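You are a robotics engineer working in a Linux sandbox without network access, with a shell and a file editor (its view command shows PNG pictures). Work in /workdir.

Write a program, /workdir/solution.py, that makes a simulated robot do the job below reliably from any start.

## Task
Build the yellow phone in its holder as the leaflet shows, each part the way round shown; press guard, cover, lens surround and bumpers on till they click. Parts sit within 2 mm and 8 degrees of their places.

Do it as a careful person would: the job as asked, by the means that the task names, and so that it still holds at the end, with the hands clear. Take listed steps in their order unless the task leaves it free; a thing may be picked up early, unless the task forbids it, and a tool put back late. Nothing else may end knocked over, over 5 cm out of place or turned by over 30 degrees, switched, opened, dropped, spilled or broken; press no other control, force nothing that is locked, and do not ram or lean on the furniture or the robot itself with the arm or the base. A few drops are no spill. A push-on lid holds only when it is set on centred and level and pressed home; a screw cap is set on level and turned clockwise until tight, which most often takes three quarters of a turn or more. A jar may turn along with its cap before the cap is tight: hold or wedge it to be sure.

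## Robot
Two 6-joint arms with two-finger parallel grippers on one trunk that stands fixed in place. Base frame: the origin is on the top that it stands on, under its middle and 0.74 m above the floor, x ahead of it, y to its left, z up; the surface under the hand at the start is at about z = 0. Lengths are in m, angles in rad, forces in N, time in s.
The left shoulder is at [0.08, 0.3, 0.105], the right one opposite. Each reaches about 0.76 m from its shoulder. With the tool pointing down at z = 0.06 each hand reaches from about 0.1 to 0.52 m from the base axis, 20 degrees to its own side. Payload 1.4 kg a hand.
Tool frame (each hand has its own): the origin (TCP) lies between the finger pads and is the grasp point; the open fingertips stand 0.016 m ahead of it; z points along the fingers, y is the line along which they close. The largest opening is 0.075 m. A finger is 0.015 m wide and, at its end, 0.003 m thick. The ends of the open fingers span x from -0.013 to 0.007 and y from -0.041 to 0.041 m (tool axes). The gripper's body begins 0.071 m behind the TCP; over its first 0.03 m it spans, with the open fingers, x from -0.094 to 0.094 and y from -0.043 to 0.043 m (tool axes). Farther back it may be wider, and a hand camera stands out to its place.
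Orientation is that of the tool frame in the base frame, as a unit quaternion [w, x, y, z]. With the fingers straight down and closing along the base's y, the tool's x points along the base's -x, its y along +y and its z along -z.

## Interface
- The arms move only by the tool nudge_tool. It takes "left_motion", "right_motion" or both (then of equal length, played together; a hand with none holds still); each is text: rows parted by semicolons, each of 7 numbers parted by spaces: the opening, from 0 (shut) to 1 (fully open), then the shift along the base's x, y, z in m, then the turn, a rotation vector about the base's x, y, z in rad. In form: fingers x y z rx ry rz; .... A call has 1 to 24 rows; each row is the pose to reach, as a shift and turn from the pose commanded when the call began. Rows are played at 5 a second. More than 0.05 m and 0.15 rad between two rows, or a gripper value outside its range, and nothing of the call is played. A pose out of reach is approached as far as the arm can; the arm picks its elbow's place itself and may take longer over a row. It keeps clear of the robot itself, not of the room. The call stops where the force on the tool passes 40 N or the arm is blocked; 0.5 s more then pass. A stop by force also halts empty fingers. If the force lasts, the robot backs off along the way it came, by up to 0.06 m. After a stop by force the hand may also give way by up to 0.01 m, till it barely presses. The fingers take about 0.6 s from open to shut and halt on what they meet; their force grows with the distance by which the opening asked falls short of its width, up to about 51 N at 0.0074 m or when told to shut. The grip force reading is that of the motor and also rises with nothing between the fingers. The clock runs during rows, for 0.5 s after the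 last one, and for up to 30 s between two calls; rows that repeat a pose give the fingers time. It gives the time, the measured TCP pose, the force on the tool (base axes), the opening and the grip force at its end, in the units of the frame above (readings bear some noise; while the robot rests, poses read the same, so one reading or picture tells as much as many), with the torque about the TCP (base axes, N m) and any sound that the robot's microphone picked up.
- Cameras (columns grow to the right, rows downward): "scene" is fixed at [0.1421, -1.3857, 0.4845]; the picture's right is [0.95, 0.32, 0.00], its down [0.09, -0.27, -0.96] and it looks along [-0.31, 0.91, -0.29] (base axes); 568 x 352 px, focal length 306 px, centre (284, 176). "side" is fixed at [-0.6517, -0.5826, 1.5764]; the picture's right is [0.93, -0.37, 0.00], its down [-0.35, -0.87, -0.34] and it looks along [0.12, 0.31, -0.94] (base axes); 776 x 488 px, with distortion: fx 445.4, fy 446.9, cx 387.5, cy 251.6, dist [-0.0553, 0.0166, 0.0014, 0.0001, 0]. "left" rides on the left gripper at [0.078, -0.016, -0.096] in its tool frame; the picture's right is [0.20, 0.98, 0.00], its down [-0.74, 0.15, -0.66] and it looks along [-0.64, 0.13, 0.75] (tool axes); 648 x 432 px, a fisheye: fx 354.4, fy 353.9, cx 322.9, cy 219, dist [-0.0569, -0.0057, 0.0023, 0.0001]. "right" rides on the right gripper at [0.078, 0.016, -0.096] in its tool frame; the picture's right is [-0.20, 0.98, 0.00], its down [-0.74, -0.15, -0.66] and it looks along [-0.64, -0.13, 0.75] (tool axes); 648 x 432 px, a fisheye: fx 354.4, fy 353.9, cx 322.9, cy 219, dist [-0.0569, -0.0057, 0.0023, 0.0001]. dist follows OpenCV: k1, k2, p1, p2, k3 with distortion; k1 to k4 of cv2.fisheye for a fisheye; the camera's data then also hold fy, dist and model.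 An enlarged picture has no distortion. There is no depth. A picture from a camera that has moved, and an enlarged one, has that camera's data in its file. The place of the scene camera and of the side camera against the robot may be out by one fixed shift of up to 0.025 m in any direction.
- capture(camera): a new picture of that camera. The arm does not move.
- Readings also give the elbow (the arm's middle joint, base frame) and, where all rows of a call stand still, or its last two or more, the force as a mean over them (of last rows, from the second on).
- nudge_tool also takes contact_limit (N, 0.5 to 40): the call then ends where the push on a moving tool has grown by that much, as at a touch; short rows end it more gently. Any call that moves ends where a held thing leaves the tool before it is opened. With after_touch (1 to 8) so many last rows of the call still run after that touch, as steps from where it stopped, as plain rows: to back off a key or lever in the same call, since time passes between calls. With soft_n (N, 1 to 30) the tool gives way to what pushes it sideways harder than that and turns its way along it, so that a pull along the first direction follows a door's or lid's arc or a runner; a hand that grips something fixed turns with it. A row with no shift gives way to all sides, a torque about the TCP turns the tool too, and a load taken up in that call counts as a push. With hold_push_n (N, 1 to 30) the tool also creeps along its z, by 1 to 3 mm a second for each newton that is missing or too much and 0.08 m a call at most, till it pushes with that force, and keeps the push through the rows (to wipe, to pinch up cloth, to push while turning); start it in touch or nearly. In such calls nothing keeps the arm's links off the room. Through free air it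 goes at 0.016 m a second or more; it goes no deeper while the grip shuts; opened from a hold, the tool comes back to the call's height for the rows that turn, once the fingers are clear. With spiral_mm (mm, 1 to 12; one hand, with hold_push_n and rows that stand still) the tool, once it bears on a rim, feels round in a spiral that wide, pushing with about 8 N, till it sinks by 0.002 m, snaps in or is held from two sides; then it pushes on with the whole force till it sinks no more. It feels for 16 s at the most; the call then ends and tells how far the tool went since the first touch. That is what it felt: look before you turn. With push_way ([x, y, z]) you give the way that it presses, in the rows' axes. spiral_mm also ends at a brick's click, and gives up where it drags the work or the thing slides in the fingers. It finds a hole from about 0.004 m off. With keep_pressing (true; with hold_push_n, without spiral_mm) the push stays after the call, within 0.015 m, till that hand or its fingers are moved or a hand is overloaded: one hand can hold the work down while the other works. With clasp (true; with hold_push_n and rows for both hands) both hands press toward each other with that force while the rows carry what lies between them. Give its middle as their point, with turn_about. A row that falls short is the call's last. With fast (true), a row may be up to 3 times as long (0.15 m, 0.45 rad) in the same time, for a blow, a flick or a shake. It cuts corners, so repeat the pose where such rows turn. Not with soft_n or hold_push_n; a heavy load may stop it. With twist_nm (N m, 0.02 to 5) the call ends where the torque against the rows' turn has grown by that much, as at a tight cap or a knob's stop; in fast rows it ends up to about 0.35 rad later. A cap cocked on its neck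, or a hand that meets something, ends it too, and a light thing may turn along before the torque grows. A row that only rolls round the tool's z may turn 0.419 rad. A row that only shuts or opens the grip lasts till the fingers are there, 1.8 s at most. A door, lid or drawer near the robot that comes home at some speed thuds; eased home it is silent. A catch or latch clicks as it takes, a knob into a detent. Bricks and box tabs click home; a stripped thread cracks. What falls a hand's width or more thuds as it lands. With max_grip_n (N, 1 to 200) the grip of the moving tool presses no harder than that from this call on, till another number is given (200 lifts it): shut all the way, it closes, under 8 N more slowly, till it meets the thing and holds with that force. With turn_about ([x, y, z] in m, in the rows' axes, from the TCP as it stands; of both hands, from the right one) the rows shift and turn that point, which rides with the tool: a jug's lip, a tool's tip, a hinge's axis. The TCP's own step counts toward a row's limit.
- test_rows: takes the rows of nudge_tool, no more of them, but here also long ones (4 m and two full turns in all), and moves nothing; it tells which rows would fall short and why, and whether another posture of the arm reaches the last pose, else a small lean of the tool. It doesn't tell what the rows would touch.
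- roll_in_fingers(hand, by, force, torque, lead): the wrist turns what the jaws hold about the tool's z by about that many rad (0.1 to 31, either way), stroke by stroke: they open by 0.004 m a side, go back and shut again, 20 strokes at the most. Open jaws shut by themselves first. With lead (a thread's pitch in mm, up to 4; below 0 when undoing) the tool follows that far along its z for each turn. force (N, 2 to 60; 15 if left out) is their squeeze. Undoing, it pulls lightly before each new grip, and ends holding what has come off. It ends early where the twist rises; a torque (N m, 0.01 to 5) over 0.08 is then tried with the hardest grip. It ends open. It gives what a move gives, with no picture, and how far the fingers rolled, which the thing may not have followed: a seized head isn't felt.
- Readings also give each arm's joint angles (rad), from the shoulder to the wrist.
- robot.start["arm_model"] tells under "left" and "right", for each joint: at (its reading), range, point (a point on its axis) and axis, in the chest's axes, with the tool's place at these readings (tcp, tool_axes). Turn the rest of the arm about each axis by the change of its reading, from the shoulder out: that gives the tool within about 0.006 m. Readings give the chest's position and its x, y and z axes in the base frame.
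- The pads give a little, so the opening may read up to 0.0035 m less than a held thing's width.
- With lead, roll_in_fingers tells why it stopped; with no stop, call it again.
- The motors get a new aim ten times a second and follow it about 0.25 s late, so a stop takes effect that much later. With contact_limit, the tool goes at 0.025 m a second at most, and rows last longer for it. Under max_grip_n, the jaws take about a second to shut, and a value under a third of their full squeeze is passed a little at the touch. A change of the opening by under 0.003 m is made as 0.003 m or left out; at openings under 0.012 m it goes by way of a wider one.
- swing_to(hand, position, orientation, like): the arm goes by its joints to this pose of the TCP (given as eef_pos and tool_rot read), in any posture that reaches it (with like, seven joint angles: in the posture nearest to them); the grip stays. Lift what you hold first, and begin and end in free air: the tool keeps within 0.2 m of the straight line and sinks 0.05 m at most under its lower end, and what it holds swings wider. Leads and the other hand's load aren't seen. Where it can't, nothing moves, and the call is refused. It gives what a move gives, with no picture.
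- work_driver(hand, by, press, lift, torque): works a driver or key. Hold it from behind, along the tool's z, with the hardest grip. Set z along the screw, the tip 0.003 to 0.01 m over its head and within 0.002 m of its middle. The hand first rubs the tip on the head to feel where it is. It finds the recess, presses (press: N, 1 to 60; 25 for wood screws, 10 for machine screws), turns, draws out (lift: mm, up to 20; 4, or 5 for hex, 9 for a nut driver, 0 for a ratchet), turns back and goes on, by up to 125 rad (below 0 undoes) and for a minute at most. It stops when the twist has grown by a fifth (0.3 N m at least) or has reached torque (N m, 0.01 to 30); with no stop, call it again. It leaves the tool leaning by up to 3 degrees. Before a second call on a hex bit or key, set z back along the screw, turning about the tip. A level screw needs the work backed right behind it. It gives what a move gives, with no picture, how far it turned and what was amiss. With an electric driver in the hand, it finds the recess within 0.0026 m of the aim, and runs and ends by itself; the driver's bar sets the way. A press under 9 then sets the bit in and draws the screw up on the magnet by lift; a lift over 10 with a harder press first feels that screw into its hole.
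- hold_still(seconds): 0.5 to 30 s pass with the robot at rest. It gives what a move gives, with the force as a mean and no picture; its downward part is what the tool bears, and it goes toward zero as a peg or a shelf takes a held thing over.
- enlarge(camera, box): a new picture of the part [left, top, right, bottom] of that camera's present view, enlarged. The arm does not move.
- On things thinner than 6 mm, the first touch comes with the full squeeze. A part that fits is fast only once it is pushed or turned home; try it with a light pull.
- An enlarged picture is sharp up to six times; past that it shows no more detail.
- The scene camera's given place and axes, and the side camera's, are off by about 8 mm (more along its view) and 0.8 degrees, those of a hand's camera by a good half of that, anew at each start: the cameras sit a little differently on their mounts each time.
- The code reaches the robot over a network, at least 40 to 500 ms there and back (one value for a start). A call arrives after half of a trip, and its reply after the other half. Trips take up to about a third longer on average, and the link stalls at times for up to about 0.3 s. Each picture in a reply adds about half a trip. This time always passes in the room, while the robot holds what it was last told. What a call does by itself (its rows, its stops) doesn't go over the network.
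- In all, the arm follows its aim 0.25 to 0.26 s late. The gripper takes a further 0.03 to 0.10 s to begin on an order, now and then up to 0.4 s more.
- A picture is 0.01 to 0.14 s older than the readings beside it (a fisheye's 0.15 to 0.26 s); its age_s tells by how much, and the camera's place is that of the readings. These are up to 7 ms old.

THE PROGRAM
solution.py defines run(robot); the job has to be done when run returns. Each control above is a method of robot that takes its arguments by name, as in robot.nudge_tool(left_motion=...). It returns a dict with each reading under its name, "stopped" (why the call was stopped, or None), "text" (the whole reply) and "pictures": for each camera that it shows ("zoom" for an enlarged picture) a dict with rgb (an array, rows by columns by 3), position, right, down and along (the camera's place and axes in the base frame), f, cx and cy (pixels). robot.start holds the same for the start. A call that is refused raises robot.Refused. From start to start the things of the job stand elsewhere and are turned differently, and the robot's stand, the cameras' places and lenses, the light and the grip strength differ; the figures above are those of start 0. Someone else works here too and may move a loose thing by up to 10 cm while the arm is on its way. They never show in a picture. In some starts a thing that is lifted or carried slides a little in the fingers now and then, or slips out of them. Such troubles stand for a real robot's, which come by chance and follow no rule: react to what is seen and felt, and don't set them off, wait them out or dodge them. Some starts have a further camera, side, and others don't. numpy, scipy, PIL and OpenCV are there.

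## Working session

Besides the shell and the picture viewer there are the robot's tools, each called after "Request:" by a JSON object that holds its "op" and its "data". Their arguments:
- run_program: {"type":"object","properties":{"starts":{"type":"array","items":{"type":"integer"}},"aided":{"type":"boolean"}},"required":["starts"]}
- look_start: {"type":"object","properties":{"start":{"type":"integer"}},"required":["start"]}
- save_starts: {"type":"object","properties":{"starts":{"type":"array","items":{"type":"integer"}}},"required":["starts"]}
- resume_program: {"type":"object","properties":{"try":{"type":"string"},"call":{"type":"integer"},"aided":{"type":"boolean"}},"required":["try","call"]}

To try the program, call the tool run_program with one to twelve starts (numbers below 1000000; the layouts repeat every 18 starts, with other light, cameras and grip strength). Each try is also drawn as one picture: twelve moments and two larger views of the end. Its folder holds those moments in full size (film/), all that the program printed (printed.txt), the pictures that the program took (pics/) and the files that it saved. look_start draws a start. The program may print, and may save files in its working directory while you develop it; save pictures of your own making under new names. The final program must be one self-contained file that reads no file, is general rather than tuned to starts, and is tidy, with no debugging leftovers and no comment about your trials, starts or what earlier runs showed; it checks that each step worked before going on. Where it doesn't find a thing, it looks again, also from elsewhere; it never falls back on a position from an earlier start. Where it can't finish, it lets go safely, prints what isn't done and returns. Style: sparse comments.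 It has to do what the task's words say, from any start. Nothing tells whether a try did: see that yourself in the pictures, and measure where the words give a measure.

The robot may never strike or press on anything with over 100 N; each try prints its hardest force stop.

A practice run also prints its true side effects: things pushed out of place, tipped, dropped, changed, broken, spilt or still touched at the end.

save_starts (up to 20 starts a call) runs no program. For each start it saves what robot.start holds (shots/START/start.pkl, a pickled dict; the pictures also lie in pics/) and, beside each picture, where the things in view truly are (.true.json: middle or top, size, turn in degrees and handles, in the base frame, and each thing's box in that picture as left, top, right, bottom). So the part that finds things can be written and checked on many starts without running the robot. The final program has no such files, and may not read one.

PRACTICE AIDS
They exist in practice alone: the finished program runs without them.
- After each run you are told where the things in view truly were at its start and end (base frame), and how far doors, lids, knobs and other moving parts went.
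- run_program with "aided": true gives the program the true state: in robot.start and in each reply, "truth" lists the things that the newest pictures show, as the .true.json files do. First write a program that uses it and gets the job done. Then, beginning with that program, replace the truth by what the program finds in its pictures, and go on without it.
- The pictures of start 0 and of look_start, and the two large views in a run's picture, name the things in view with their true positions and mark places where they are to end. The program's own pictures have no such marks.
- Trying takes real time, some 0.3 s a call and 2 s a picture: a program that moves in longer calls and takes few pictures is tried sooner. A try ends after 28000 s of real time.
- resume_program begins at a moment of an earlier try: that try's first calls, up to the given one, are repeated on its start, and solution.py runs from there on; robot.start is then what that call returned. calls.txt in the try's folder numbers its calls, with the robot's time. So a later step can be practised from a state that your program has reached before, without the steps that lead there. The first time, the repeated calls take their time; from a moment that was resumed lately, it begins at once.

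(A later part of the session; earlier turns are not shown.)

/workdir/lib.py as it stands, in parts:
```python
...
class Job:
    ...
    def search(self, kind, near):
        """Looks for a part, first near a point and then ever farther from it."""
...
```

```bash
cd /workdir && cat src/j_plan.py src/h_bench.py
```

```text
TILTS = np.array([0, 8, -8, 16, -16, 24, -24, 30, -32, 34, -39, -45]) * DEG
EASY = 9.0


class Move:
    """A way to take a part to a goal. The hold is the part's pose in the tool's axes."""

    def __init__(self, arm, part, hold, width, opening, goal, cost):
        self.arm, self.part, self.hold, self.goal, self.cost = arm, part, hold, goal, cost
        self.width, self.opening, self.final = width, opening, False

    @property
    def outline(self):
        return apply(self.hold, self.part.kind.hull)

    def drop(self, relief):
        """How far over the goal the part must be let go for the fingers to have room."""
        return max(relief.lift(self.goal @ inv(self.hold), hand_points(self.width, self.width + 2.5, 0.3)), 0)

    def clear(self, relief):
        """The height over the goal at which neither part nor hand would touch, were they somewhat off."""
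        points = np.vstack([apply(self.hold, self.part.kind.shape.edges[:, :3]), hand_points(self.width, self.width, 0)])
        return relief.lift(shifted(self.goal @ inv(self.hold), 3 * np.array([X, Y, -X, -Y])), points).max()


def closing_ways(part):
    """The lines along which the fingers can close on a part, with its width along each."""
    R, size = part.T[:3, :3], part.kind.size
    if part.kind.symmetry:
        return [(s * R[:, i], size[i]) for i in (0, 1) for s in (1, -1) if abs(R[2, i]) < 0.65 and size[i] < 66]
    if abs(R[2, 2]) > 0.97:
        return [(R @ turn(Z * a) @ X, size[0]) for a in np.arange(0, 360, 15) * DEG]
    return [(s * unit(np.cross(Z, R[:, 2])), size[0]) for s in (1, -1)]


def pad_area(part, tools):
    """The area in which a pad meets the part, and its middle's distance from the part's."""
    pad = np.stack(np.meshgrid(np.linspace(-5, 5, 11), 0, -np.arange(0.1, 9, 0.2)), -1).reshape(-1, 3)
    half = np.r_[part.kind.body.half, part.kind.body.z[1] / 2]
    holds = inv(part.T @ pose(half[2] * Z)) @ tools
    points = pad @ np.swapaxes(holds[:, :3, :3], 1, 2) + holds[:, None, :3, 3]
    on = (abs(points) < half).all(-1)
    if not part.kind.symmetry:
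        on &= norm(points[..., :2]) < 1.5
    # The very end of a pad holds poorly.
    on = on * np.clip(-pad[:, 2] - 0.5, 0.1, 1)
    count = on.sum(1)
    return count * (0.2 if part.kind.symmetry else 0.5), norm(
        (points * on[..., None]).sum(1) / np.maximum(count, 1)[:, None] * (1, 1, 0.3))


def grasp_families(part, relief):
    """For each closing line and tilt, the tool poses that hold the part and touch nothing else."""
    kind = part.kind
    body = apply(part.T, kind.body.hull())
    middle, height = body.mean(0), kind.body.z[1]
    for way, width in closing_ways(part):
        down = unit(way[2] * way - Z)
        side = np.cross(way, down)
        top, span = ((middle - body) @ down).max(), ((body - middle) @ side).max()
        openings = np.minimum(width + np.array([10, 6, 3.5]), OPEN)
        rooms = [hand_points(width, opening, margin) for opening, margin in zip(openings, (1.5, 1, 0.3))]
        for tilt in TILTS:
            depths = [d - 5.6 * abs(np.sin(tilt)) for d in (0.75, 1.4, 1.9, 2.4, 3.0, 3.8, 4.6, 5.6, 6.8, 8, 10)
                      if d < 2 * top + 1.5 + 3 * abs(tilt)]
            offsets = (0, 15, -15, 30, -30) if span > 50 else np.array([0, 2, -2, 4, -4, 6.5, -6.5]) + 4 * tilt
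            spots = np.array([middle + side * u + down * (d - top) for u in offsets for d in depths])
            tools = pose(spots, turn(way * tilt) @ np.c_[side, way, down])
            area, lever = pad_area(part, tools)
            free = np.array([relief.lift(tools, room) < -min(0.6, height / 5) for room in rooms])
            choice = free.argmax(0)
            cost = 25 / (area + 1) + 1.2 * lever / (span + 3) + 4 * tilt ** 2 + np.array([0, 0.5, 2])[choice]
            good = free.any(0) & (area > (8 if height > 2 else 1))
            if good.any():
                yield tools[good], width, openings[choice[good]], cost[good]


def reach_cost(arm, tools):
    margin = np.minimum(arm.ease(tools), arm.joints_for(shifted(tools, 30 * Z))[1] + 0.02)
    return np.where(margin > 0.02, np.interp(margin, (0.02, 0.05, 0.25), (4, 1, 0)), np.inf)


def transfers(arms, part, goals, extra, relief, slack):
    """The best move to each goal that can be reached, cheapest first. Drops over slack count against it."""
    families = list(grasp_families(part, relief))
    if not families or not len(goals):
        return []
    carries = goals @ inv(part.T)
    firsts = np.array([family[0][0] for family in families])
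    lasts = carries @ firsts[:, None]
    reach = np.full((len(arms),) + lasts.shape[:2], np.inf)
    for cost, arm in zip(reach, arms):
        first = reach_cost(arm, firsts)
        rows, columns = np.nonzero(np.isfinite(first)[:, None] & (lasts[..., 2, 2] < -0.68))
        if len(rows):
            cost[rows, columns] = first[rows] + reach_cost(arm, lasts[rows, columns])
    bounds = reach.min(0) + np.array([family[3].min() for family in families])[:, None] + extra
    moves = {}
    for i, k in zip(*np.unravel_index(np.argsort(bounds, None)[:400], bounds.shape)):
        if bounds[i, k] < (moves[k].cost if k in moves else np.inf):
            tools, width, openings, costs = families[i]
            drop = np.maximum(relief.lift(carries[k] @ tools, hand_points(width, width + 2.5, 0.3)), 0)
            total = bounds[i, k] - costs.min() + costs + 0.1 * drop + 0.8 * np.maximum(drop - slack, 0)
            j = total.argmin()
            if drop[j] < slack + 7 and (k not in moves or total[j] < moves[k].cost):
                moves[k] = Move(arms[reach[:, i, k].argmin()], part, inv(tools[j]) @ part.T, width, openings[j],
                                goals[k], total[j])
    return sorted(moves.values(), key=lambda move: move.cost)


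def free_spots(arms, kind, relief):
    """Roomy points of the mat: one handy for each arm and one for both."""
    points = np.stack(np.mgrid[-170:190:2, -270:270:2, :1], -1)[:, :, 0] + MAT_TOP * Z
    room = 2 * cv2.distanceTransform((relief.at(points) == MAT_TOP).astype(np.uint8), cv2.DIST_L2, 5)
    room -= min(kind.radius, 45)
    awkward = [abs(norm(points - arm.shoulder) - 330) + 0.3 * norm(points) for arm in arms]
    costs = [cost + 4 * np.maximum(30 - room, 0) + 1000 * (room < 8) for cost in awkward + [np.max(awkward, 0)]]
    return np.unique([points.reshape(-1, 3)[cost.argmin()] for cost in costs], axis=0)


def resting_poses(part, up, spots, leans):
    """Poses on the mat in which the part's own direction `up` is on top, or nearly so."""
    now = part.T[2, :3]
    for lean in leans:
        top = turn(unit(np.cross(up, now)) * min(lean, np.arccos(np.clip(up @ now, -1, 1)))) @ up
        R = Rotation.align_vectors([Z], [top])[0].as_matrix()
        R = turn(Z * np.arange(0, 360, 30)[:, None] * DEG) @ R
        for spot in spots:
            centres = spot - (part.kind.hull - part.kind.middle).dot(top).min() * Z
            for T in pose(centres - R @ part.kind.middle, R):
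                yield T, lean


def sides_of(part):
    """The directions of the part that can be on top when it rests, from upright to upside down."""
    now = part.T[2, :3]
    across = [X, -X, Y, -Y] if part.kind.symmetry or abs(now[2]) > 0.97 else [unit(now * (1, 1, 0))]
    return [[Z], across if part.kind.chunky else [], [-Z]]


class Planner:
    """Chooses the next move for a part: to its place, or first onto the mat to turn it or take it anew."""

    def __init__(self, arms, bench, part, place):
        self.arms, self.place, self.relief = arms, place, bench.relief(part)
        self.spots = free_spots(arms, part.kind, self.relief)

    def staging(self, part, ups, leans):
        options = [option for up in ups if up @ part.T[2, :3] > -0.3
                   for option in resting_poses(part, up, self.spots, leans)]
        goals = np.array([T for T, _ in options]).reshape(-1, 4, 4)
        yaws = np.arctan2(goals[:, 1, 0], goals[:, 0, 0]) * (part.kind.symmetry or 0)
        tall = goals[:, 2, :3].dot(part.kind.size * (1, 1, 0)) ** 2 / part.kind.radius ** 2
        extra = np.array([4 * lean for _, lean in options]) + tall - (goals[:, 2, 2] > 0.9) * (np.cos(yaws) - 1) / 2
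        clear = np.all([self.relief.lift(shifted(goals, 4 * way), part.kind.shape.faces[:, :3]) < 0.5
                        for way in (X, Y, -X, -Y)], 0)
        return transfers(self.arms, part, goals[clear], extra[clear], self.relief, 0)

    def progress(self, part):
        """The moves that bring a part to its place or nearer to upright."""
        rank = np.digitize(-part.T[2, 2], (-0.7, 0.7))
        if tilt_of(part.T) > 6 * DEG:
            for ups in sides_of(part)[:rank + (not part.flat)]:
                moves = [move for move in self.staging(part, ups, (0, 6 * DEG, 13 * DEG)) if move.cost < 2 * EASY]
                if moves:
                    return moves
            return []
        moves = transfers(self.arms, part, part.kind.alike(self.place), 0, self.relief, part.kind.mouth - 1)
        for move in moves:
            move.final = True
        return moves

    def plan(self, part):
        moves = self.progress(part)
        if moves and moves[0].final and moves[0].cost < EASY:
            return moves[0]
        options = [move for move in moves if not move.final][:8]
        if not options:
            sides = sum(sides_of(part), [])
            options = self.staging(part, [max(sides, key=lambda up: up @ part.T[2, :3])], (0,))[:12]
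        limit = moves[0].cost - 2 if moves and moves[0].final else 1.5 * EASY
        for move in options:
            up = max(sum(sides_of(Part(part.kind, move.goal)), []), key=lambda up: up @ move.goal[2, :3])
            level = Rotation.align_vectors([Z], [move.goal[:3, :3] @ up])[0].as_matrix()
            rest = Part(part.kind, pose(move.goal[:3, 3], level @ move.goal[:3, :3]))
            rest.T[2, 3] += MAT_TOP - rest.bottom
            if any(onward.cost < limit for onward in self.progress(rest)):
                return move
        return next(iter(moves + options), None)

    def shoves(self, arm, part, length=45):
        """Ways to push a part that cannot be taken to where it can, best first: the tool's two poses and the opening."""
        found = []
        for way in turn(Z * np.arange(0, 360, 22.5)[:, None] * DEG) @ X:
            path = shifted(part.T, np.arange(3, length + 9, 3)[:, None] * way)
            lifts = self.relief.lift(path, part.kind.shape.faces[:, :3])
            options = []
            for tools, opening in strokes(part, way, length, self.relief) if lifts.max() < 0.7 else []:
                q, margins = arm.joints_for(tools)
                room = arm.chain.room(q).min()
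                if margins.min() > 0.05 and room > -40:
                    options.append((8 * (1 + tools[0, 2, 2]) - min(room, 20) / 3, tools, opening))
            if options:
                onward = self.plan(Part(part.kind, shifted(part.T, length * way + lifts[-1] * Z)))
                found += [(cost + (onward.cost if onward else 25) - lifts[-1], *rest) for cost, *rest in options]
        return [option[1:] for option in sorted(found, key=lambda option: option[0])]


def strokes(part, way, length, relief):
    """First and last poses in which the hind one of the open fingers pushes a part along the ground."""
    hull, side = apply(part.T, part.kind.hull), np.cross(way, Z)
    for opening, sign, tilt in product((OPEN, np.ptp(hull @ way) + 8), (1, -1), TILTS):
        R = turn(way * sign * tilt) @ np.c_[-sign * side, sign * way, -Z]
        spot = way * ((hull @ way).min() - 3 + opening / 2) + side * (part.middle @ side)
        tools = pose(spot + np.arange(-2, length + 2, 2)[:, None] * way - R[:, 0] * np.sign(-R[2, 0].round(2)) * 2, R)
        level = relief.lift(tools, hand_points(opening - 2, opening, 1)).max()
        if opening <= OPEN and level - 5.6 * abs(R[2, 0]) < min(hull[:, 2].min() + 3, hull[:, 2].max()):
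            yield shifted(tools[[1, -1]], (level - 1) * Z), opening


def pressing_pose(arm, part, relief, beside):
    """The cost, tool pose and opening with which the fingertips bear on the part's top and on nothing beside it."""
    # The surround is a ring: a fingertip goes aslant across each of its long sides.
    opening = 21.0 * (part.kind is SURROUND)
    way = part.middle - arm.shoulder
    leans = np.arange(-4, 5)[:, None] * 8 * DEG
    if opening:
        R = (turn(Z * np.array([48, 132, 228, 312])[:, None] * DEG) @ DOWN @ turn(leans * Y)[:, None]).reshape(-1, 3, 3)
    else:
        rolls = turn(Z * np.arange(0, 360, 15)[:, None] * DEG) @ DOWN
        R = (turn(leans * unit(np.cross(Z, way)))[:, None] @ rolls).reshape(-1, 3, 3)
    R = R[np.isfinite(reach_cost(arm, pose(part.middle, R)))]
    if not len(R):
        return np.inf, None, opening
    shifts = np.stack(np.mgrid[-2:3, -2:3, :1], -1).reshape(-1, 3) * 1.2 * (not opening)
    # A leaning fingertip touches with its lowest corner, which is to come down near the middle.
    low = R[:, :, 0] * np.clip(-R[:, 2, :1] * 30, -5, 5)
    tools = pose(part.middle + shifts[:, None] - low, R).reshape(-1, 4, 4)
    tools = shifted(tools, relief.lift(tools, hand_points(opening - 0.6, opening, 0))[:, None] * Z)
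    room = np.array([beside.lift(tools, hand_points(opening - 0.6, opening, margin)) < -0.3 for margin in (0.3, 1, 2, 3)])
    cost = (reach_cost(arm, tools) + 6 * (1 + tools[:, 2, 2]) ** 0.5 + 0.4 * np.repeat(norm(shifts), len(R))
            + np.where(arm.parked, 1.3, 0.4 * norm(gap(tools, arm.tool)[:, 3:])) - room.sum(0) - 5 * room[0])
    return cost.min(), tools[cost.argmin()], opening




class Part:
    def __init__(self, kind, T):
        self.kind, self.T, self.seated = kind, T, False
        self.worth = self.share = self.support = 0.0
        self.covariance = None

    @property
    def middle(self):
        return apply(self.T, self.kind.middle)

    @property
    def solids(self):
        return placed(self.kind.shape.solids, self.T)

    @property
    def sure(self):
        return self.seated or self.support > 0.5 and self.worth > 20 * self.kind.radius

    @property
    def flat(self):
        return abs(self.T[2, :3]).max() > 0.9997 or (self.kind is BUMPER and abs(self.T[2, 2]) < 0.025)

    @property
    def bottom(self):
        return apply(self.T, self.kind.hull)[:, 2].min()


class Relief:
    """The height of everything that is in the hands' way, on a fine grid."""

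    CORNER, CELL = np.array([-400, -520]), 0.5

    def __init__(self, z=None):
        self.z = np.zeros((1800, 2080), np.float32) if z is None else z.copy()

    def paint(self, points, height, cut=False):
        cells = (points[:, :2] - self.CORNER) / self.CELL - 0.5
        low = np.clip(cells.min(0).astype(int) - 1, 0, None)
        area = self.z[low[0]:int(cells[:, 0].max()) + 2, low[1]:int(cells[:, 1].max()) + 2]
        if area.size:
            mask = np.zeros(area.shape, np.uint8)
            cv2.fillConvexPoly(mask, cv2.convexHull((16 * (cells - low)[:, ::-1]).astype(np.int32)), 1, shift=4)
            area[mask > 0] = height if cut else np.maximum(area[mask > 0], height)

    def add(self, part):
        for block in part.kind.shape.blocks:
            if block.z[1] > block.z[0] and not block.hollow:
                points = apply(part.T, block.hull())
                self.paint(points, points[:, 2].max())

    def at(self, points):
        cells = ((points[..., :2] - self.CORNER) / self.CELL).astype(int)
        return self.z[np.clip(cells[..., 0], 0, len(self.z) - 1), np.clip(cells[..., 1], 0, self.z.shape[1] - 1)]

    def lift(self, poses, points, floor=0.0):
        """How far the points, carried by each pose, have to rise to be clear."""
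        points = points @ np.swapaxes(poses[..., :3, :3], -1, -2) + poses[..., None, :3, 3]
        return (np.maximum(self.at(points), floor) - points[..., 2]).max(-1)


class Bench:
    """What is known of the work place."""

    def __init__(self):
        self.parts, self.stands, self.leaflet = [], [], None
        self.fixed = Relief()
        self.fixed.paint(MAT.hull(), MAT_TOP)
        for block in HOLDER + [OUTER]:
            self.fixed.paint(block.hull(), block.z[1])
        self.fixed.paint(INNER.hull(), LEDGE, cut=True)
        self.fixed.paint(BAY.hull(), PARTITION, cut=True)
        for kind in (LOGIC, BATTERY):
            self.fixed.paint(apply(kind.places[0], kind.hull * 0.95), FLOOR, cut=True)

    def add_leaflet(self, foot):
        """The leaflet leans back from its foot, away from the robot."""
        self.leaflet = apply(foot, [(LEAFLET_LEAN * max(z - LEAFLET_FOOT, 0), y, z)
                                    for z in np.linspace(0, 265, 40) for y in (-214, 214)])
        for depth in np.arange(0, 190, 1.0):
            self.fixed.paint(apply(foot, [(x, y, 0) for x in (depth - 0.5, 200) for y in (-216, 216)]),
                             LEAFLET_FOOT + 1.04 * depth / LEAFLET_LEAN + 1)

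    def lacks(self, kind):
        return sum(part.kind is kind for part in self.parts) < len(kind.places)

    def add(self, part):
        self.parts.append(part)
        raised = not part.kind.chunky and part.T[2, 2] > 0.999 and abs(part.T[2, 3] - STAND) < 1
        if raised and self.fixed.at(part.middle) <= MAT_TOP and not any(
                norm(bar.mean(0) - part.middle) < 0.7 * part.kind.radius for bar in self.stands):
            self.add_stand(part)

    def add_stand(self, part):
        """A flat part that lies raised has two bars under it, which stay."""
        size = part.kind.size[:2]
        long = size == size.max()
        for end in (0.29, -0.29):
            bar = Block(np.where(long, 5, size + (8 if part.kind is SURROUND else -5)), (MAT_TOP - STAND, 0), None,
                        at=long * size * end)
            self.stands.append(apply(part.T, bar.hull()))
            self.fixed.paint(self.stands[-1], STAND)

    def relief(self, *without):
        relief = Relief(self.fixed.z)
        for part in self.parts:
            if part not in without:
                relief.add(part)
        return relief

    def solids(self, near, reach, *without):
        """What may hide things round a point."""
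        solids = [s for part in self.parts if part not in without
                  and norm(part.middle[:2] - near[:2]) < reach + part.kind.radius for s in part.solids]
        if OUTER.covers(near[None])[0] and near[2] < COVER_TOP:
            solids += WALLS
        return solids + [MAT.planes()] * int(near[2] < MAT_TOP - 1)

    def scenery(self, without):
        """Known things as corner points, their colours, and whether they hide all that came before."""
        greys = [DARK, SLATE, SILVER, PALE, WHITE]
        if self.leaflet is not None:
            yield self.leaflet[4:], ALL_COLOURS, False
            yield self.leaflet[:6], greys, False
        for points in self.stands + [block.hull() for block in HOLDER]:
            yield points, greys[2:], False
        yield OUTER.hull(), greys + [ORANGE, AMBER, GOLD], False
        yield BAY.hull()[:4], greys, True
        for kind in (LOGIC, BATTERY):
            yield apply(kind.places[0], kind.body.hull()[:4] * 0.8), greys[2:], True
        for part in sorted(self.parts, key=lambda part: part.middle[2]):
            if part not in without:
                yield apply(part.T, part.kind.hull), part.kind.colours + [SILVER] * (part.kind is BATTERY), False
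                if part.kind is COVER and part.T[2, 2] > 0:
                    yield apply(part.T, COVER.body.hull() * (0.96, 0.98, 1)), [SLATE, DARK], True
                    for stud in COVER.shape.blocks[2:6]:
                        yield apply(part.T, stud.hull()), [SILVER, PALE], False
```

```bash
cd /workdir && cat src/f_locate.py src/g_parts.py && cat dev/common.py dev/h.py dev/off.py dev/ed.py dev/v.py dev/p.py
```

```text
def find_phone(arm):
    """Candidates for the phone's pose in the present axes, from the yellow ring in a wide view."""
    view = arm.look()
    mm = 2.0
    colours, points, seen = view.from_above(arm.tool[:3, 3] * (1, 1, 0) + Z * RIM, (700, 700), mm)
    yellow = np.clip(yellowness(colours) / 60 - 0.5, 0, 1) * seen
    yellow = cv2.GaussianBlur(yellow.astype(np.float32), (0, 0), 1.2)
    grid = np.stack(np.mgrid[-45:46, -45:46, :1], -1).reshape(-1, 3) * mm
    found = []
    for yaw in np.arange(-90, 90, 6) * DEG:
        depth = clearance(grid @ turn(Z * yaw), [OUTER.planes()[:-2]]).reshape(91, 91)
        ring, beside = abs(depth + 2) < 4, (depth < -10) | (abs(depth - 12) < 4)
        match = cv2.filter2D(yellow, -1, ring / ring.sum() - beside / beside.sum(), borderType=cv2.BORDER_CONSTANT)
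        cell = np.unravel_index(match.argmax(), match.shape)
        found.append((match.max(), pose(points[cell] * (1, 1, 0), turn(Z * yaw))))
    return view, [T for _, T in sorted(found, key=lambda f: -f[0])[:4]]


def facing(arm, point, height, rolls, leans=(0, 0.2, -0.25, 0.4, -0.5, 0.6, 0.8)):
    """Tool poses that point at the point from that far, with the least lean for each roll; then lesser ones."""
    way = point - arm.shoulder
    bearing = turn(Z * np.arctan2(way[1], way[0]))
    distances = sorted({height, 70, 100, 150}, key=lambda distance: abs(distance - height))
    for distance, beyond, roll in product(distances, (0, 25), rolls):
        R = bearing @ turn(-Y * np.array(leans)[:, None]) @ turn(Z * roll) @ DOWN
        poses = pose(point + beyond * bearing[:, 0] - R[:, :, 2] * distance, R)
        clear = arm.relief.lift(poses, hand_points(0, OPEN, 0), COVER_TOP) < -8
        yield from poses[(arm.ease(poses) > 0.08) & clear][:1]


def tiles(arm):
    """Points for views that together show an arm's side of the bench, and the table round its shoulder."""
    grid = [np.array([x, y * arm.out, MAT_TOP]) for y in (0, 140, 280) for x in (155, 25, -105, -235)]
    ring = [arm.shoulder + turn(Z * bearing * arm.out) @ arm.base[:3, 0] * 150 + MAT_TOP * Z for bearing in (0.8, -0.1, -1)]
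    return [point for point in grid if arm.ahead(point - 70 * X) and norm(point - arm.shoulder) > 190] + ring + [
        apply(arm.base, (150, 60 * arm.out, MAT_TOP))]


def park(arm):
    if not arm.parked:
        if arm.tool[2, 3] < 70:
            arm.rise(80 - arm.tool[2, 3], pace=25)
        arm.travel(arm.base @ pose((240, 420 * arm.out, 150), turn(Z * 0.6 * arm.out) @ DOWN), OPEN, rest=0)
        arm.parked = True


def settle_in(arm):
    """Finds the phone, and learns where the arm, its camera and its fingers truly are."""
    reaches = (12, 8, 5, 3, 1.5, 1, 0.7)
    fingers_found = False
    for x, y, yaw in ((270, 110, -0.65), (300, 250, -0.2), (200, 20, -1.0), (380, 150, -0.4)) * 2:
        arm.travel(pose((x, y * arm.out, 130), turn(Z * yaw * arm.out) @ DOWN), OPEN)
        fingers_found = fingers_found or arm.find_fingers()
        view, candidates = find_phone(arm)
        fits = []
        for T in candidates:
            arm.base = inv(T)
            view.T = arm.camera
            fits.append((arm.fit_rig(view, [15] * 3 + [4 * DEG] * 3, reaches), arm.base))
        fit, arm.base = max(fits, key=lambda f: f[0].count)
        if fingers_found and fit.support > 0.7 and fit.count > 150:
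            break
        arm.base = pose()
    else:
        raise Trouble(f'the {arm.side} hand did not find the phone')
    whole = fit.T @ inv(arm.read)
    spin = turn(Z * np.arctan2(whole[1, 0], whole[0, 0]))
    arm.base = pose((fit.T[:3, 3] - spin @ arm.read[:3, 3]) * (1, 1, 0), spin)
    arm.note_sighting(fit)
    for y, height, roll, lean in ((30, 50, 0, 0.45), (40, 50, 1.2, 0), (40, 45, 0, 0), (20, 55, -1.2, 0)):
        T = next(facing(arm, np.array([0, y * arm.out, RIM]), height, [roll], lean + np.array([0, 0.2, 0.4])), None)
        if T is not None:
            arm.travel(T)
            fit = arm.fit_rig(arm.look(), [6] * 3 + [1.5 * DEG] * 3, reaches)
            if fit.support > 0.7:
                arm.note_sighting(fit)


DARK, SLATE, SILVER, TABLE, PALE, WHITE, RED, ORANGE, AMBER, GOLD, GREEN, NAVY = range(1, 13)
COVER_TOP = LEDGE + 3
STUDS = [(23.6 * i, 60 * j) for j in (1, -1) for i in (1, -1)]


class Kind:
    """A kind of part. Its own axes are those it has in the phone, from the middle of its underside.

    The mouth is the height over its place at which it meets what takes it. One that clicks is
    pressed with up to so many newtons.
    """

    def __init__(self, name, places, symmetry, blocks, mouth=PARTITION - FLOOR, push=0, walls=None):
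        self.name, self.symmetry, self.mouth, self.push, self.clicks = name, symmetry, mouth, push, push > 0
        self.places = [pose(p) for p in places]
        self.body = blocks[0]
        self.size = np.r_[2 * self.body.half, max(b.z[1] for b in blocks)]
        self.radius = norm(self.body.half)
        self.middle = Z * self.size[2] / 2
        self.chunky = self.size[2] > 0.3 * self.size[:2].min()
        self.step = np.clip(self.radius / 16, 0.6, 1.5)
        self.shape = Shape(blocks, self.step, np.clip(self.radius / 7, 1.1, 2.6), walls)
        self.sparse = Shape(blocks, 9, self.radius / 4.5, walls).faces
        self.colours = sorted({b.colour for b in blocks if b.colour})
        self.hull = np.vstack([b.hull() for b in blocks])

    def alike(self, T):
        """The poses in which the part looks as it does at T."""
        n = self.symmetry or 12
        return T @ pose(R=turn(Z * np.arange(n)[:, None] * 2 * np.pi / n))

    def twins(self, T):
        """Other poses in which the part has much the same outline as at T."""
        axes = (X, Y, Z) if self.symmetry == 1 else (X,)
        pivots = [self.middle] + [self.body.z[1] / 2 * Z] * (not self.chunky)
        return [T @ pose(pivot, turn(np.pi * axis)) @ pose(-pivot) for pivot in pivots for axis in axes]


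def disc(diameter, z, colour, **more):
    return Block((diameter, diameter), z, colour, corner=diameter / 2, **more)


LOGIC = Kind('logic board', [(0, 34.43, FLOOR)], 1, [
    Block((54.6, 25), (0, 1.2), GREEN, corner=1),
    Block((22, 23), (1.2, 3), SILVER, at=(15.2, 0)), Block((6, 22.8), (1.2, 3), DARK, at=(-22, 0)),
    Block((12.6, 12.6), (1.2, 3), DARK, at=(-4.8, 5)), Block((8, 8), (1.2, 3), DARK, at=(-8, -7.5))])
BLUE = Kind('blue camera', [(-8.75, 56.95, FLOOR)], 4, [
    Block((12, 12), (0, 6.05), NAVY, bevel=0.3), disc(8.4, (6.05, 7.8), DARK, bevel=0.2)])
LARGE = Kind('large camera', [(7.27, 56.95, FLOOR)], 4, [
    Block((15, 15), (0, 5.8), SILVER, bevel=0.3), disc(11.1, (5.8, 7.5), DARK, bevel=0.2)])
EARPIECE = Kind('earpiece', [(-22.21, 56.95, FLOOR)], 2, [
    Block((10, 15), (0, 5.55), RED, bevel=0.3), Block((5.1, 10.1), (5.55, 5.55), DARK, corner=2.55)])
SELFIE = Kind('selfie camera', [(22.27, 56.95, FLOOR)], 4, [
    Block((10, 10), (0, 5.65), AMBER, bevel=0.3), Block((7.5, 7.5), (5.65, 6.1), GOLD)])
PORT = Kind('port board', [(0, -53.59, FLOOR)], 1, [
    Block((16, 21), (0, 1.05), GREEN, corner=1), Block((12, 4), (1.05, 3), DARK, at=(0, 6.5)),
    Block((8.7, 7.2), (1.05, 4.05), SILVER, at=(0, -6.2), corner=1.2, bevel=0.8)])
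SPEAKER = Kind('loudspeaker', [(18.88, -53.59, FLOOR)], 2, [
    Block((16.4, 21), (0, 7.1), DARK, bevel=0.4), Block((10.1, 14.1), (7.1, 7.1), PALE, corner=2)])
MOTOR = Kind('vibration motor', [(-19.01, -53.59, FLOOR)], 2, [
    Block((9, 16), (0, 5.35), SILVER, bevel=0.4), Block((8.8, 5.1), (5.35, 5.35), WHITE)])
GUARD = Kind('guard', [(0, 34.43, PARTITION)], 2, [Block((55, 28.1), (0, 3.5), WHITE, corner=1.6)] + [
    Block((2.35, 16), (3.5, 3.5), None, at=(x, 0), corner=1.17) for x in (-15, -5, 5, 15)], 1.5, 26)
BATTERY = Kind('battery', [(0, -10.55, FLOOR)], 1, [
    Block((54.6, 60), (0, 7.6), DARK, bevel=0.3), Block((54, 6.7), (7.6, 7.6), ORANGE, at=(0, 26.35))])
COVER = Kind('cover', [(0, 0, LEDGE)], 1, [
    Block((59.4, 133.9), (0, 3), SLATE, corner=5.3), Block((28, 13), (3, 5), DARK, at=(0, 56.95), corner=3)] + [
    disc(4.9, (3, 5), SILVER, at=at, bevel=0.4) for at in STUDS] + [
    Block((38, 2), (3, 3), None, at=(0, y)) for y in (-40, -32)], RIM - LEDGE, 32)
SURROUND = Kind('lens surround', [(0, 56.95, COVER_TOP)], 2, [
    Block((33.9, 18.8), (0, 3.45), SILVER, corner=5.3),
    Block((28.9, 13.8), (0, 3.45), None, corner=3.3, hollow=True)], 2, 28, [
    box(-13, 13, 6.9, 9.4, 0, 3.45), box(-13, 13, -9.4, -6.9, 0, 3.45),
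    box(14.45, 16.95, -5.5, 5.5, 0, 3.45), box(-16.95, -14.45, -5.5, 5.5, 0, 3.45)])
BUMPER = Kind('bumper', [(*at, COVER_TOP) for at in STUDS], 0, [
    disc(10.45, (0, 4.95), ORANGE), disc(8.2, (4.95, 6), ORANGE, bevel=0.3)], 2, 20)
# In the leaflet's order.
KINDS = [LOGIC, BLUE, LARGE, EARPIECE, SELFIE, PORT, SPEAKER, MOTOR, GUARD, BATTERY, COVER, SURROUND, BUMPER]


import pickle, time, traceback
np.set_printoptions(precision=2, suppress=True, linewidth=220)
TRACE = open('trace.txt', 'w'); LOGF = open('log.pkl', 'wb'); COUNT = [0, 0]; T0 = time.time()
def trace(*a):
    print(*a, file=TRACE, flush=True)
def describe(p):
    if p is None: return 'none'
    return '%s %s t%.0f y%.0f w%.0f sh%.2f su%.2f' % (p.kind.name, p.middle.round(1), tilt_of(p.T) / DEG, np.arctan2(p.T[1, 0], p.T[0, 0]) / DEG, p.worth, p.share, p.support)
def log(tag, arm, view, parts=(), **kw):
    jpg = cv2.imencode('.png', view.rgb, [cv2.IMWRITE_PNG_COMPRESSION, 1])[1]
    bench = JOB[0].bench
    pickle.dump(dict(tag=tag, side=arm.side, png=jpg, cam=(dict(f=view.f[0], fy=view.f[1], cx=view.centre[0] + .5, cy=view.centre[1] + .5, dist=view.dist), view.T),
                     tool=view.T @ inv(arm.mount(arm.errors)), opening=arm.opening, parts=[(p.kind.name, p.T) for p in parts if p], balance=np.median(arm.balance, 0),
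                     bench=[(p.kind.name, p.T, p.seated) for p in bench.parts], stands=bench.stands, leaflet=bench.leaflet, **kw), LOGF); LOGF.flush()
    trace('  [pic %d %s]' % (COUNT[0], tag)); COUNT[0] += 1
_play = Arm.play
def _traced_play(self, path, grip=None, **options):
    whole = 'slip'
    try:
        whole = _play(self, path, grip, **options)
        return whole
    finally:
        off = gap(path[-1], self.read)
        extra = [l for l in self.reply['text'].split('\n') if l and not l.startswith(('left_', 'right_', 'chest', 'clock', 'left joints', 'right joints', 'stops so far'))]
        trace('.%.0f' % self.reply['clock'], self.side[0], len(path), options or '', self.tool[:3, 3].round(1), 'off', off[:3].round(1), (off[3:] / DEG).round(1), 'F', self.force, 'op %.1f' % self.opening,
              '' if whole is True else 'BROKEN', extra or '')
Arm.play = _traced_play
JOB = []
_init = Job.__init__
def _job_init(self, robot):
    _init(self, robot); JOB.append(self)
Job.__init__ = _job_init
_run = run
def run(robot):
    try:
        _run(robot)
    except Exception:
        trace(traceback.format_exc()); raise
    finally:
        import resource; trace('END real %.0f s, cpu %.0f s, %d MB' % (time.time() - T0, time.process_time(), resource.getrusage(0).ru_maxrss / 1024))
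import sys; sys.path[:0]=['/workdir','/workdir/dev']
from v import *
import time
np.set_printoptions(precision=2,suppress=True,linewidth=200)
class FakeArm:
    def __init__(s,e):
        s.opening=e['opening']; s.errors=None; s.balance=[e['balance']]*3; s._m=inv(e['tool'])@e['cam'][1]; s.tool=e['tool']
    def mount(s,_): return s._m
    def ahead(s,p): return p[...,0]>-255
    hand_solids=Arm.hand_solids; hand_hulls=Arm.hand_hulls
def bench_of(e):
    b=Bench(); b.leaflet=e['leaflet']; b.stands=list(e['stands'])
    for st in b.stands: b.fixed.paint(st,STAND)
    for n,T,seated in e['bench']:
        p=Part(K[n],T); p.seated=seated; b.parts.append(p)
    return b
def part_of(e,i=0): return Part(K[e['parts'][i][0]],e['parts'][i][1])
def sight_of(e):
    b=bench_of(e); wo=[]
    if e['parts'] and e['tag']!='tile':
        p=part_of(e); wo=[q for q in b.parts if q.kind is p.kind and norm(q.middle-p.middle)<8]
    return Sight(view_of(e),FakeArm(e),b,wo)
def describe(p):
    if p is None: return 'none'
    return '%s %s t%.0f y%.0f w%.0f sh%.2f su%.2f' % (p.kind.name[:7], p.middle.round(1), tilt_of(p.T) / DEG, np.arctan2(p.T[1, 0], p.T[0, 0]) / DEG, p.worth, p.share, p.support)
import types, json
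def arms_of(s,bench):
    import off
    _,arms,F=off.layout(s%18)
    for a in arms: a.relief=bench.fixed
    return arms
def full_bench(e):
    b=bench_of(e)
    if b.leaflet is not None:
        a,c=b.leaflet[0],b.leaflet[1]; d=unit(c-a)
        b.add_leaflet(pose((a+c)/2,turn(Z*(np.arctan2(d[1],d[0])-np.pi/2))))
    return b
def mdesc(m):
    if not m: return 'none'
    return '%s %s c%.1f t%.0f/%.0f hold %s open %.1f goal %s'%(m.arm.side[0],'F' if m.final else 'r',m.cost,180-tilt_of(m.part.T@inv(m.hold))/DEG,180-tilt_of(m.goal@inv(m.hold))/DEG,m.hold[:3,3].round(1),m.opening,m.goal[:3,3].round())
import sys,pickle,glob,time; sys.path.insert(0,'/workdir')
from lib import *
np.set_printoptions(precision=2,suppress=True,linewidth=200)
ORDER=KINDS+[BUMPER]*3
NAMES={'logic':LOGIC,'blue camera':BLUE,'large':LARGE,'earpiece':EARPIECE,'selfie':SELFIE,'port':PORT,'loudsp':SPEAKER,'motor':MOTOR,'guard':GUARD,'battery':BATTERY,'back cover':COVER,'surround':SURROUND,'bumper':BUMPER}
def truth(d):
    T=pickle.load(open(d+'/truth.pkl','rb')); F=np.array(T['yellow phone frame']['centre'])*(1000,1000,0); out=[]
    for t in T.values():
        for k,kind in NAMES.items():
            if k in t['name'] and 'centre' in t and t['centre'][2]>0:
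                c=np.array(t['centre'])*1000-F; z=t['foot_top_z'][0]*1000
                out.append((kind,pose((c[0],c[1],z),turn(Z*(t['yaw']+90)*DEG)),t['tilt'],c))
    return out
import json,types
def layout(s):
    T={}
    for f in glob.glob(f'shots/{s}/pics/*.true.json'):
        for t in json.load(open(f))['things']:
            if 'centre' in t: T[t['name']+str(t['centre'])]=t
    for f in glob.glob(f'runs/013_start{s}/truth.pkl'):
        for t in pickle.load(open(f,'rb')).values():
            if 'centre' in t: T[t['name']+str(t['centre'])]=t
    for t in T.values():
        for k,o in (('logic',(80,135)),('guard',(80,205)),('back cover',(110,0)),('port',(-5,-170)),('frame',(0,0))):
            if k in t['name']: F=np.r_[np.array(t['centre'][:2])*1000-o,0]
    bench=Bench(); foot=pose((200,0,0))
    for t in T.values():
        c=np.array(t['centre'])*1000-F
        if 'leaflet' in t['name']: foot=pose((c[0]-96.5,c[1],0))
        for k,kind in NAMES.items():
            if k in t['name']:
                z=t['foot_top_z'][0]*1000; P=Part(kind,pose((c[0],c[1],z),turn(Z*(t['yaw']+90)*DEG))); P.tilt=t['tilt']
                if t['tilt']>3:
                    R=turn(Z*(t['yaw']+90)*DEG)@turn(X*t['tilt']*DEG); P.T=pose(c-R[:,2]*kind.size[2]/2,R); P.T[2,3]+=max(z,0)-P.bottom
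                bench.parts.append(P)
                if z>14: bench.add_stand(P)
    bench.add_leaflet(foot); bench.foot=foot
    robot=types.SimpleNamespace(start=pickle.load(open(f'shots/{s}/start.pkl','rb')))
    arms=[Arm(robot,x,bench.fixed) for x in ('left','right')]
    for a in arms: a.base=pose(-F)
    return bench,arms,F
def sub(path, old, new, count=1):
    path='/workdir/src/'+path if '/' not in path else path
    s=open(path).read()
    assert old in s, (path, old[:70])
    open(path,'w').write(s.replace(old,new,count))
def between(path, a, b, new):
    path='/workdir/src/'+path if '/' not in path else path
    s=open(path).read(); i=s.index(a); j=s.index(b,i) if b else len(s)
    open(path,'w').write(s[:i]+new+s[j:])
"""dev/v.py RUN cols size i[:half[:raw]] ... -> pics/a.jpg"""
import sys, pickle, glob; sys.path[:0]=['/workdir','/workdir/dev']
import cv2, numpy as np
from lib import *
from draw import *
def load(run):
    d=run if '/' in run else glob.glob('/workdir/runs/'+run+'*')[0]
    f=open(d+'/log.pkl','rb'); out=[]
    while True:
        try: out.append(pickle.load(f))
        except Exception: break
    return out
K={k.name:k for k in KINDS}
def view_of(e):
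    c=dict(e['cam'][0]); c['rgb']=cv2.imdecode(e['png'],1)
    return View(c,e['cam'][1])
if __name__=='__main__':
    L=load(sys.argv[1]); ims=[]; S=int(sys.argv[3])
    args=[]
    for a in sys.argv[4:]:
        p=a.split(':')
        if '-' in p[0]:
            lo,hi=p[0].split('-'); args+=[[str(i)]+p[1:] for i in range(int(lo),int(hi)+1)]
        else: args.append(p)
    for p in args:
        e=L[int(p[0])]; v=view_of(e)
        items=[(K[n],T,(0,255,0)) for n,T in e['parts']]
        half=float(p[1]) if len(p)>1 and p[1] else None
        centre=None
        if half:
            centre=apply(items[0][1],items[0][0].middle) if items else e.get('P',e['tool'][:3,3])
        elif e['tag'] in('tile','search'): items+=[(K[n],T,(255,0,255)) for n,T,_ in e['bench']]
        if len(p)>2: items=[]
        ims.append(overlay(v,items,centre,half,S,'%s %s %s'%(p[0],e['tag'],e['side'][0])))
    sheet(ims,int(sys.argv[2]))
"""compact per-part report: dev/p.py RUNPREFIX"""
import sys,glob,re
for d in sorted(glob.glob('/workdir/runs/'+sys.argv[1]+'*')):
    print('##',d.split('/')[-1]); line=''; clock='0'; prev=''
    def nums(s): return [float(x) for x in re.findall(r'-?\d+\.?\d*(?:e-?\d+)?',s)]
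    for l in open(d+'/trace.txt'):
        l=l.rstrip()
        if l.startswith('.'):
            clock=l.split()[0][1:]
            if 'BROKEN' in l: line+=' BROKEN'+('(F)' if 'force' in l else '(R)' if 'reach' in l else '')
            if 'snap' in l: line+=' SNAP'
            if 'thud' in l: line+=' THUD'
        elif l.startswith('===== shove'): line+=' SHOVE'
        elif 'STRAY' in l: line+=' STRAY'
        elif l.startswith('fingers'): line+=' '+l[:12]
        elif l.startswith('====='):
            if line: print(line)
            m=re.match(r'===== (.*) (left|right) (final|relay) cost (\S+) hold (\[.*?\]) tilts (\S+) (\S+) (\S+)',l)
            line='%s %s %s %s c%s t%.0f/%.0f w%.0f'%(clock,m[1].split()[0 if m[1][:2] in('lo','bl','la','se','po') else -1][:6],m[2][0],m[3][0],m[4],float(m[6]),float(m[7]),float(m[8]))
        elif l.startswith('  miss'):
            n=nums(l)
            line+=' g' if len(n)==3 else ' m%.1f'%(n[0]**2+n[1]**2)**.5
        elif l.startswith('  held'): n=nums(l); line+=' h%+.1f'%(n[0]-n[1])
        elif l.startswith('  slide'):
            n=nums(l)[-6:]; s,r=sum(x*x for x in n[:3])**.5,sum(x*x for x in n[3:])**.5
            if s>1.2 or r>3: line+=' SLIDE%.1f/%.0f'%(s,r)
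        elif l.startswith('  down'): line+=' '+l.strip().split(' | ')[0].replace(' ','')
        elif l.startswith('  drop'): line+=' d%.1f'%nums(l)[0]
        elif l.startswith('  left'):
            n=nums(l)[-6:]; line+=' L(%.1f %.1f %.1f t%.0f y%.0f)'%(*n[:3],(n[3]**2+n[4]**2)**.5,n[5])
        elif l.startswith('  pressed'): n=nums(l); line+=' P%d:%.1f'%(n[0],n[1])
        elif l.startswith('!!!'): line+=' !!'+l[4:60]
        elif 'JAMMED' in l: line+=' JAMMED'
        elif 'search]' in l: line+=' s' if not line.endswith('s') else 's'
        elif l.startswith(('END','Traceback')) or 'Error' in l: line+=' '+clock+' '+l
    print(line)
```

```bash
cd /workdir && python3 - <<'E'
s=open('dev/p.py').read()
s=s.replace("if line: print(line)","if line: show(line)").replace("    print(line)","    show(line)")
s=s.replace("for d in sorted(","""ONLY=len(sys.argv)>2
def show(line):
    line=re.sub(r'(?: BROKEN(?:\\([RF]\\))?){3,}',lambda m:' B*%d%s'%(m[0].count('BROKEN'),'F'*('(F)' in m[0])+'R'*('(R)' in m[0])),line)
    line=re.sub(r' s{4,}',lambda m:' s*%d'%(len(m[0])-1),line)
    if not ONLY or re.search(r'!!|B\\*|\\([FR]\\)|SHOVE|THUD|JAMM| s[s* ]| s$|END|Error|P[46]',line): print(line[:330]+(' ... '+line[-120:] if len(line)>450 else line[330:]))
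for d in sorted(""",1)
open('dev/p.py','w').write(s)
E
python3 dev/p.py 033_start115; grep -n -m12 BROKEN runs/033_start115/trace.txt | cut -c1-520
```

```text
## 033_start115
 fingers 0.85 fingers 0.95 B*287R
402 logic l f c4.1 t0/0 w25 B*4R !!the right hand did not get to [-189. -496.  150.] B*96R
492 logic l f c4.1 t0/0 w25 B*4R !!the right hand did not get to [-189. -496.  150.] B*96R
581 logic l f c4.1 t0/0 w25 B*4R !!the right hand did not get to [-189. -496.  150.] B*96R
670 logic l f c4.1 t0/0 w25 B*4R !!the right hand did not get to [-189. -496.  150.] B*96R
759 logic l f c4.1 t0/0 w25 B*4R !!the right hand did not get to [-189. -496.  150.] B*96R
847 logic l f c4.1 t0/0 w25 B*4R !!the right hand did not get to [-189. -496.  150.] B*96R
937 logic l f c4.1 t0/0 w25 B*4R !!the right hand did not get to [-189. -496.  150.] B*96R
1026 logic l f c4.1 t0/0 w25 B*4R !!the right hand did not get to [-189. -496.  150.] B*96R
1115 logic l f c4.1 t0/0 w25 B*4R !!the right hand did not get to [-189. -496.  150.] B*96R
1204 logic l f c4.1 t0/0 w25 B*4R !!the right hand did not get to [-189. -496.  150.] B*96R
1293 logic l f c4.1 t0/0 w25 B*4R !!the right hand did not get to [-189. -496.  150.] B*96R
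1382 logic l f c4.1 t0/0 w25 B*4R !!the right hand did not get to [-189. -496.  150.] B*96R
1471 logic l f c4.1 t0/0 w25 B*4R !!the right hand did not get to [-189. -496.  150.] B*96R
1561 logic l f c4.1 t0/0 w25 B*4R !!the right hand did not get to [-189. -496.  150.] B*96R
1650 logic l f c4.1 t0/0 w25 B*4R !!the right hand did not get to [-189. -496.  150.] B*96R
1739 logic l f c4.1 t0/0 w25 B*4R !!the right hand did not get to [-189. -496.  150.] B*4R 1751 END real 1022 s, cpu 104 s, 362 MB
123:.144 r 16  [-146.7 -446.5  150.4] off [-41.8 -42.1   0.3] [  1.7   1.8 -19.2] F [-0.3 -0.2 -0.3] op 75.0 BROKEN ['right hand out of reach, approached as far as the arm can: row 14 (row 14: joint 4 at its end (1 is at the shoulder); short by 0.022 m and 0.122 rad)']
124:.145 r 3  [-159.8 -465.1  147.1] off [-28.6 -26.    3.4] [  1.2   1.3 -12.6] F [-0.2  0.   0.9] op 75.0 BROKEN ['right hand out of reach, approached as far as the arm can: row 2 (row 2: joint 4 at its end (1 is at the shoulder); short by 0.02 m and 0.105 rad)']
125:.146 r 2  [-167.2 -473.8  146.5] off [-21.3 -18.5   4. ] [ 1.   1.2 -9.8] F [ 1.3 -0.5  0.3] op 75.0 BROKEN ['right hand out of reach, approached as far as the arm can: row 1 (row 1: joint 4 at its end (1 is at the shoulder); short by 0.01 m and 0.052 rad)']
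126:.147 r 2  [-171.8 -479.8  145.7] off [-16.7 -13.4   4.8] [ 0.9  1.1 -7.3] F [-0.1  0.3 -0.1] op 75.0 BROKEN ['right hand out of reach, approached as far as the arm can: row 1 (row 1: joint 4 at its end (1 is at the shoulder); short by 0.008 m and 0.052 rad)']
127:.148 r 2  [-175.1 -483.7  144.7] off [-13.5 -10.1   5.7] [ 0.6  0.9 -6.1] F [0.  0.5 0.3] op 75.0 BROKEN ['right hand out of reach, approached as far as the arm can: row 1 (row 1: joint 4 at its end (1 is at the shoulder); short by 0.008 m and 0.035 rad)']
128:.149 r 1  [-176.5 -485.2  144.8] off [-12.2  -8.8   5.6] [ 0.6  0.9 -5.2] F [-0.1  0.1  0.1] op 75.0 BROKEN ['right hand out of reach, approached as far as the arm can: row 1 (row 1: joint 4 at its end (1 is at the shoulder); short by 0.017 m and 0.087 rad)']
129:.149 r 1  [-178.  -486.3  143.8] off [-10.7  -7.9   6.5] [ 0.5  0.8 -4.6] F [0.6 0.4 0.6] op 75.0 BROKEN ['right hand out of reach, approached as far as the arm can: row 1 (row 1: joint 4 at its end (1 is at the shoulder); short by 0.014 m and 0.087 rad)']
130:.150 r 1  [-179.5 -488.2  143.8] off [-9.2 -6.3  6.6] [ 0.6  0.9 -3.7] F [ 0.2 -0.2 -0.6] op 75.0 BROKEN ['right hand out of reach, approached as far as the arm can: row 1 (row 1: joint 4 at its end (1 is at the shoulder); short by 0.012 m and 0.07 rad)']
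131:.151 r 1  [-180.6 -489.8  144.1] off [-8.1 -4.9  6.3] [ 0.6  0.9 -3.2] F [1.1 0.  0.4] op 75.0 BROKEN ['right hand out of reach, approached as far as the arm can: row 1 (row 1: joint 4 at its end (1 is at the shoulder); short by 0.012 m and 0.052 rad)']
132:.152 r 1  [-181.5 -490.4  143.3] off [-7.3 -4.5  7.1] [ 0.5  0.8 -2.7] F [0.5 0.3 1. ] op 75.0 BROKEN ['right hand out of reach, approached as far as the arm can: row 1 (row 1: joint 4 at its end (1 is at the shoulder); short by 0.01 m and 0.052 rad)']
133:.152 r 1  [-182.2 -491.3  143.3] off [-6.6 -3.6  7. ] [ 0.6  0.7 -2.6] F [-1.  -0.2  0. ] op 75.0 BROKEN ['right hand out of reach, approached as far as the arm can: row 1 (row 1: joint 4 at its end (1 is at the shoulder); short by 0.01 m and 0.052 rad)']
134:.153 r 1  [-182.7 -491.8  143.3] off [-6.1 -3.2  7. ] [ 0.6  0.7 -2.2] F [-0.9  0.6  0.9] op 75.0 BROKEN ['right hand out of reach, approached as far as the arm can: row 1 (row 1: joint 4 at its end (1 is at the shoulder); short by 0.01 m and 0.035 rad)']
```

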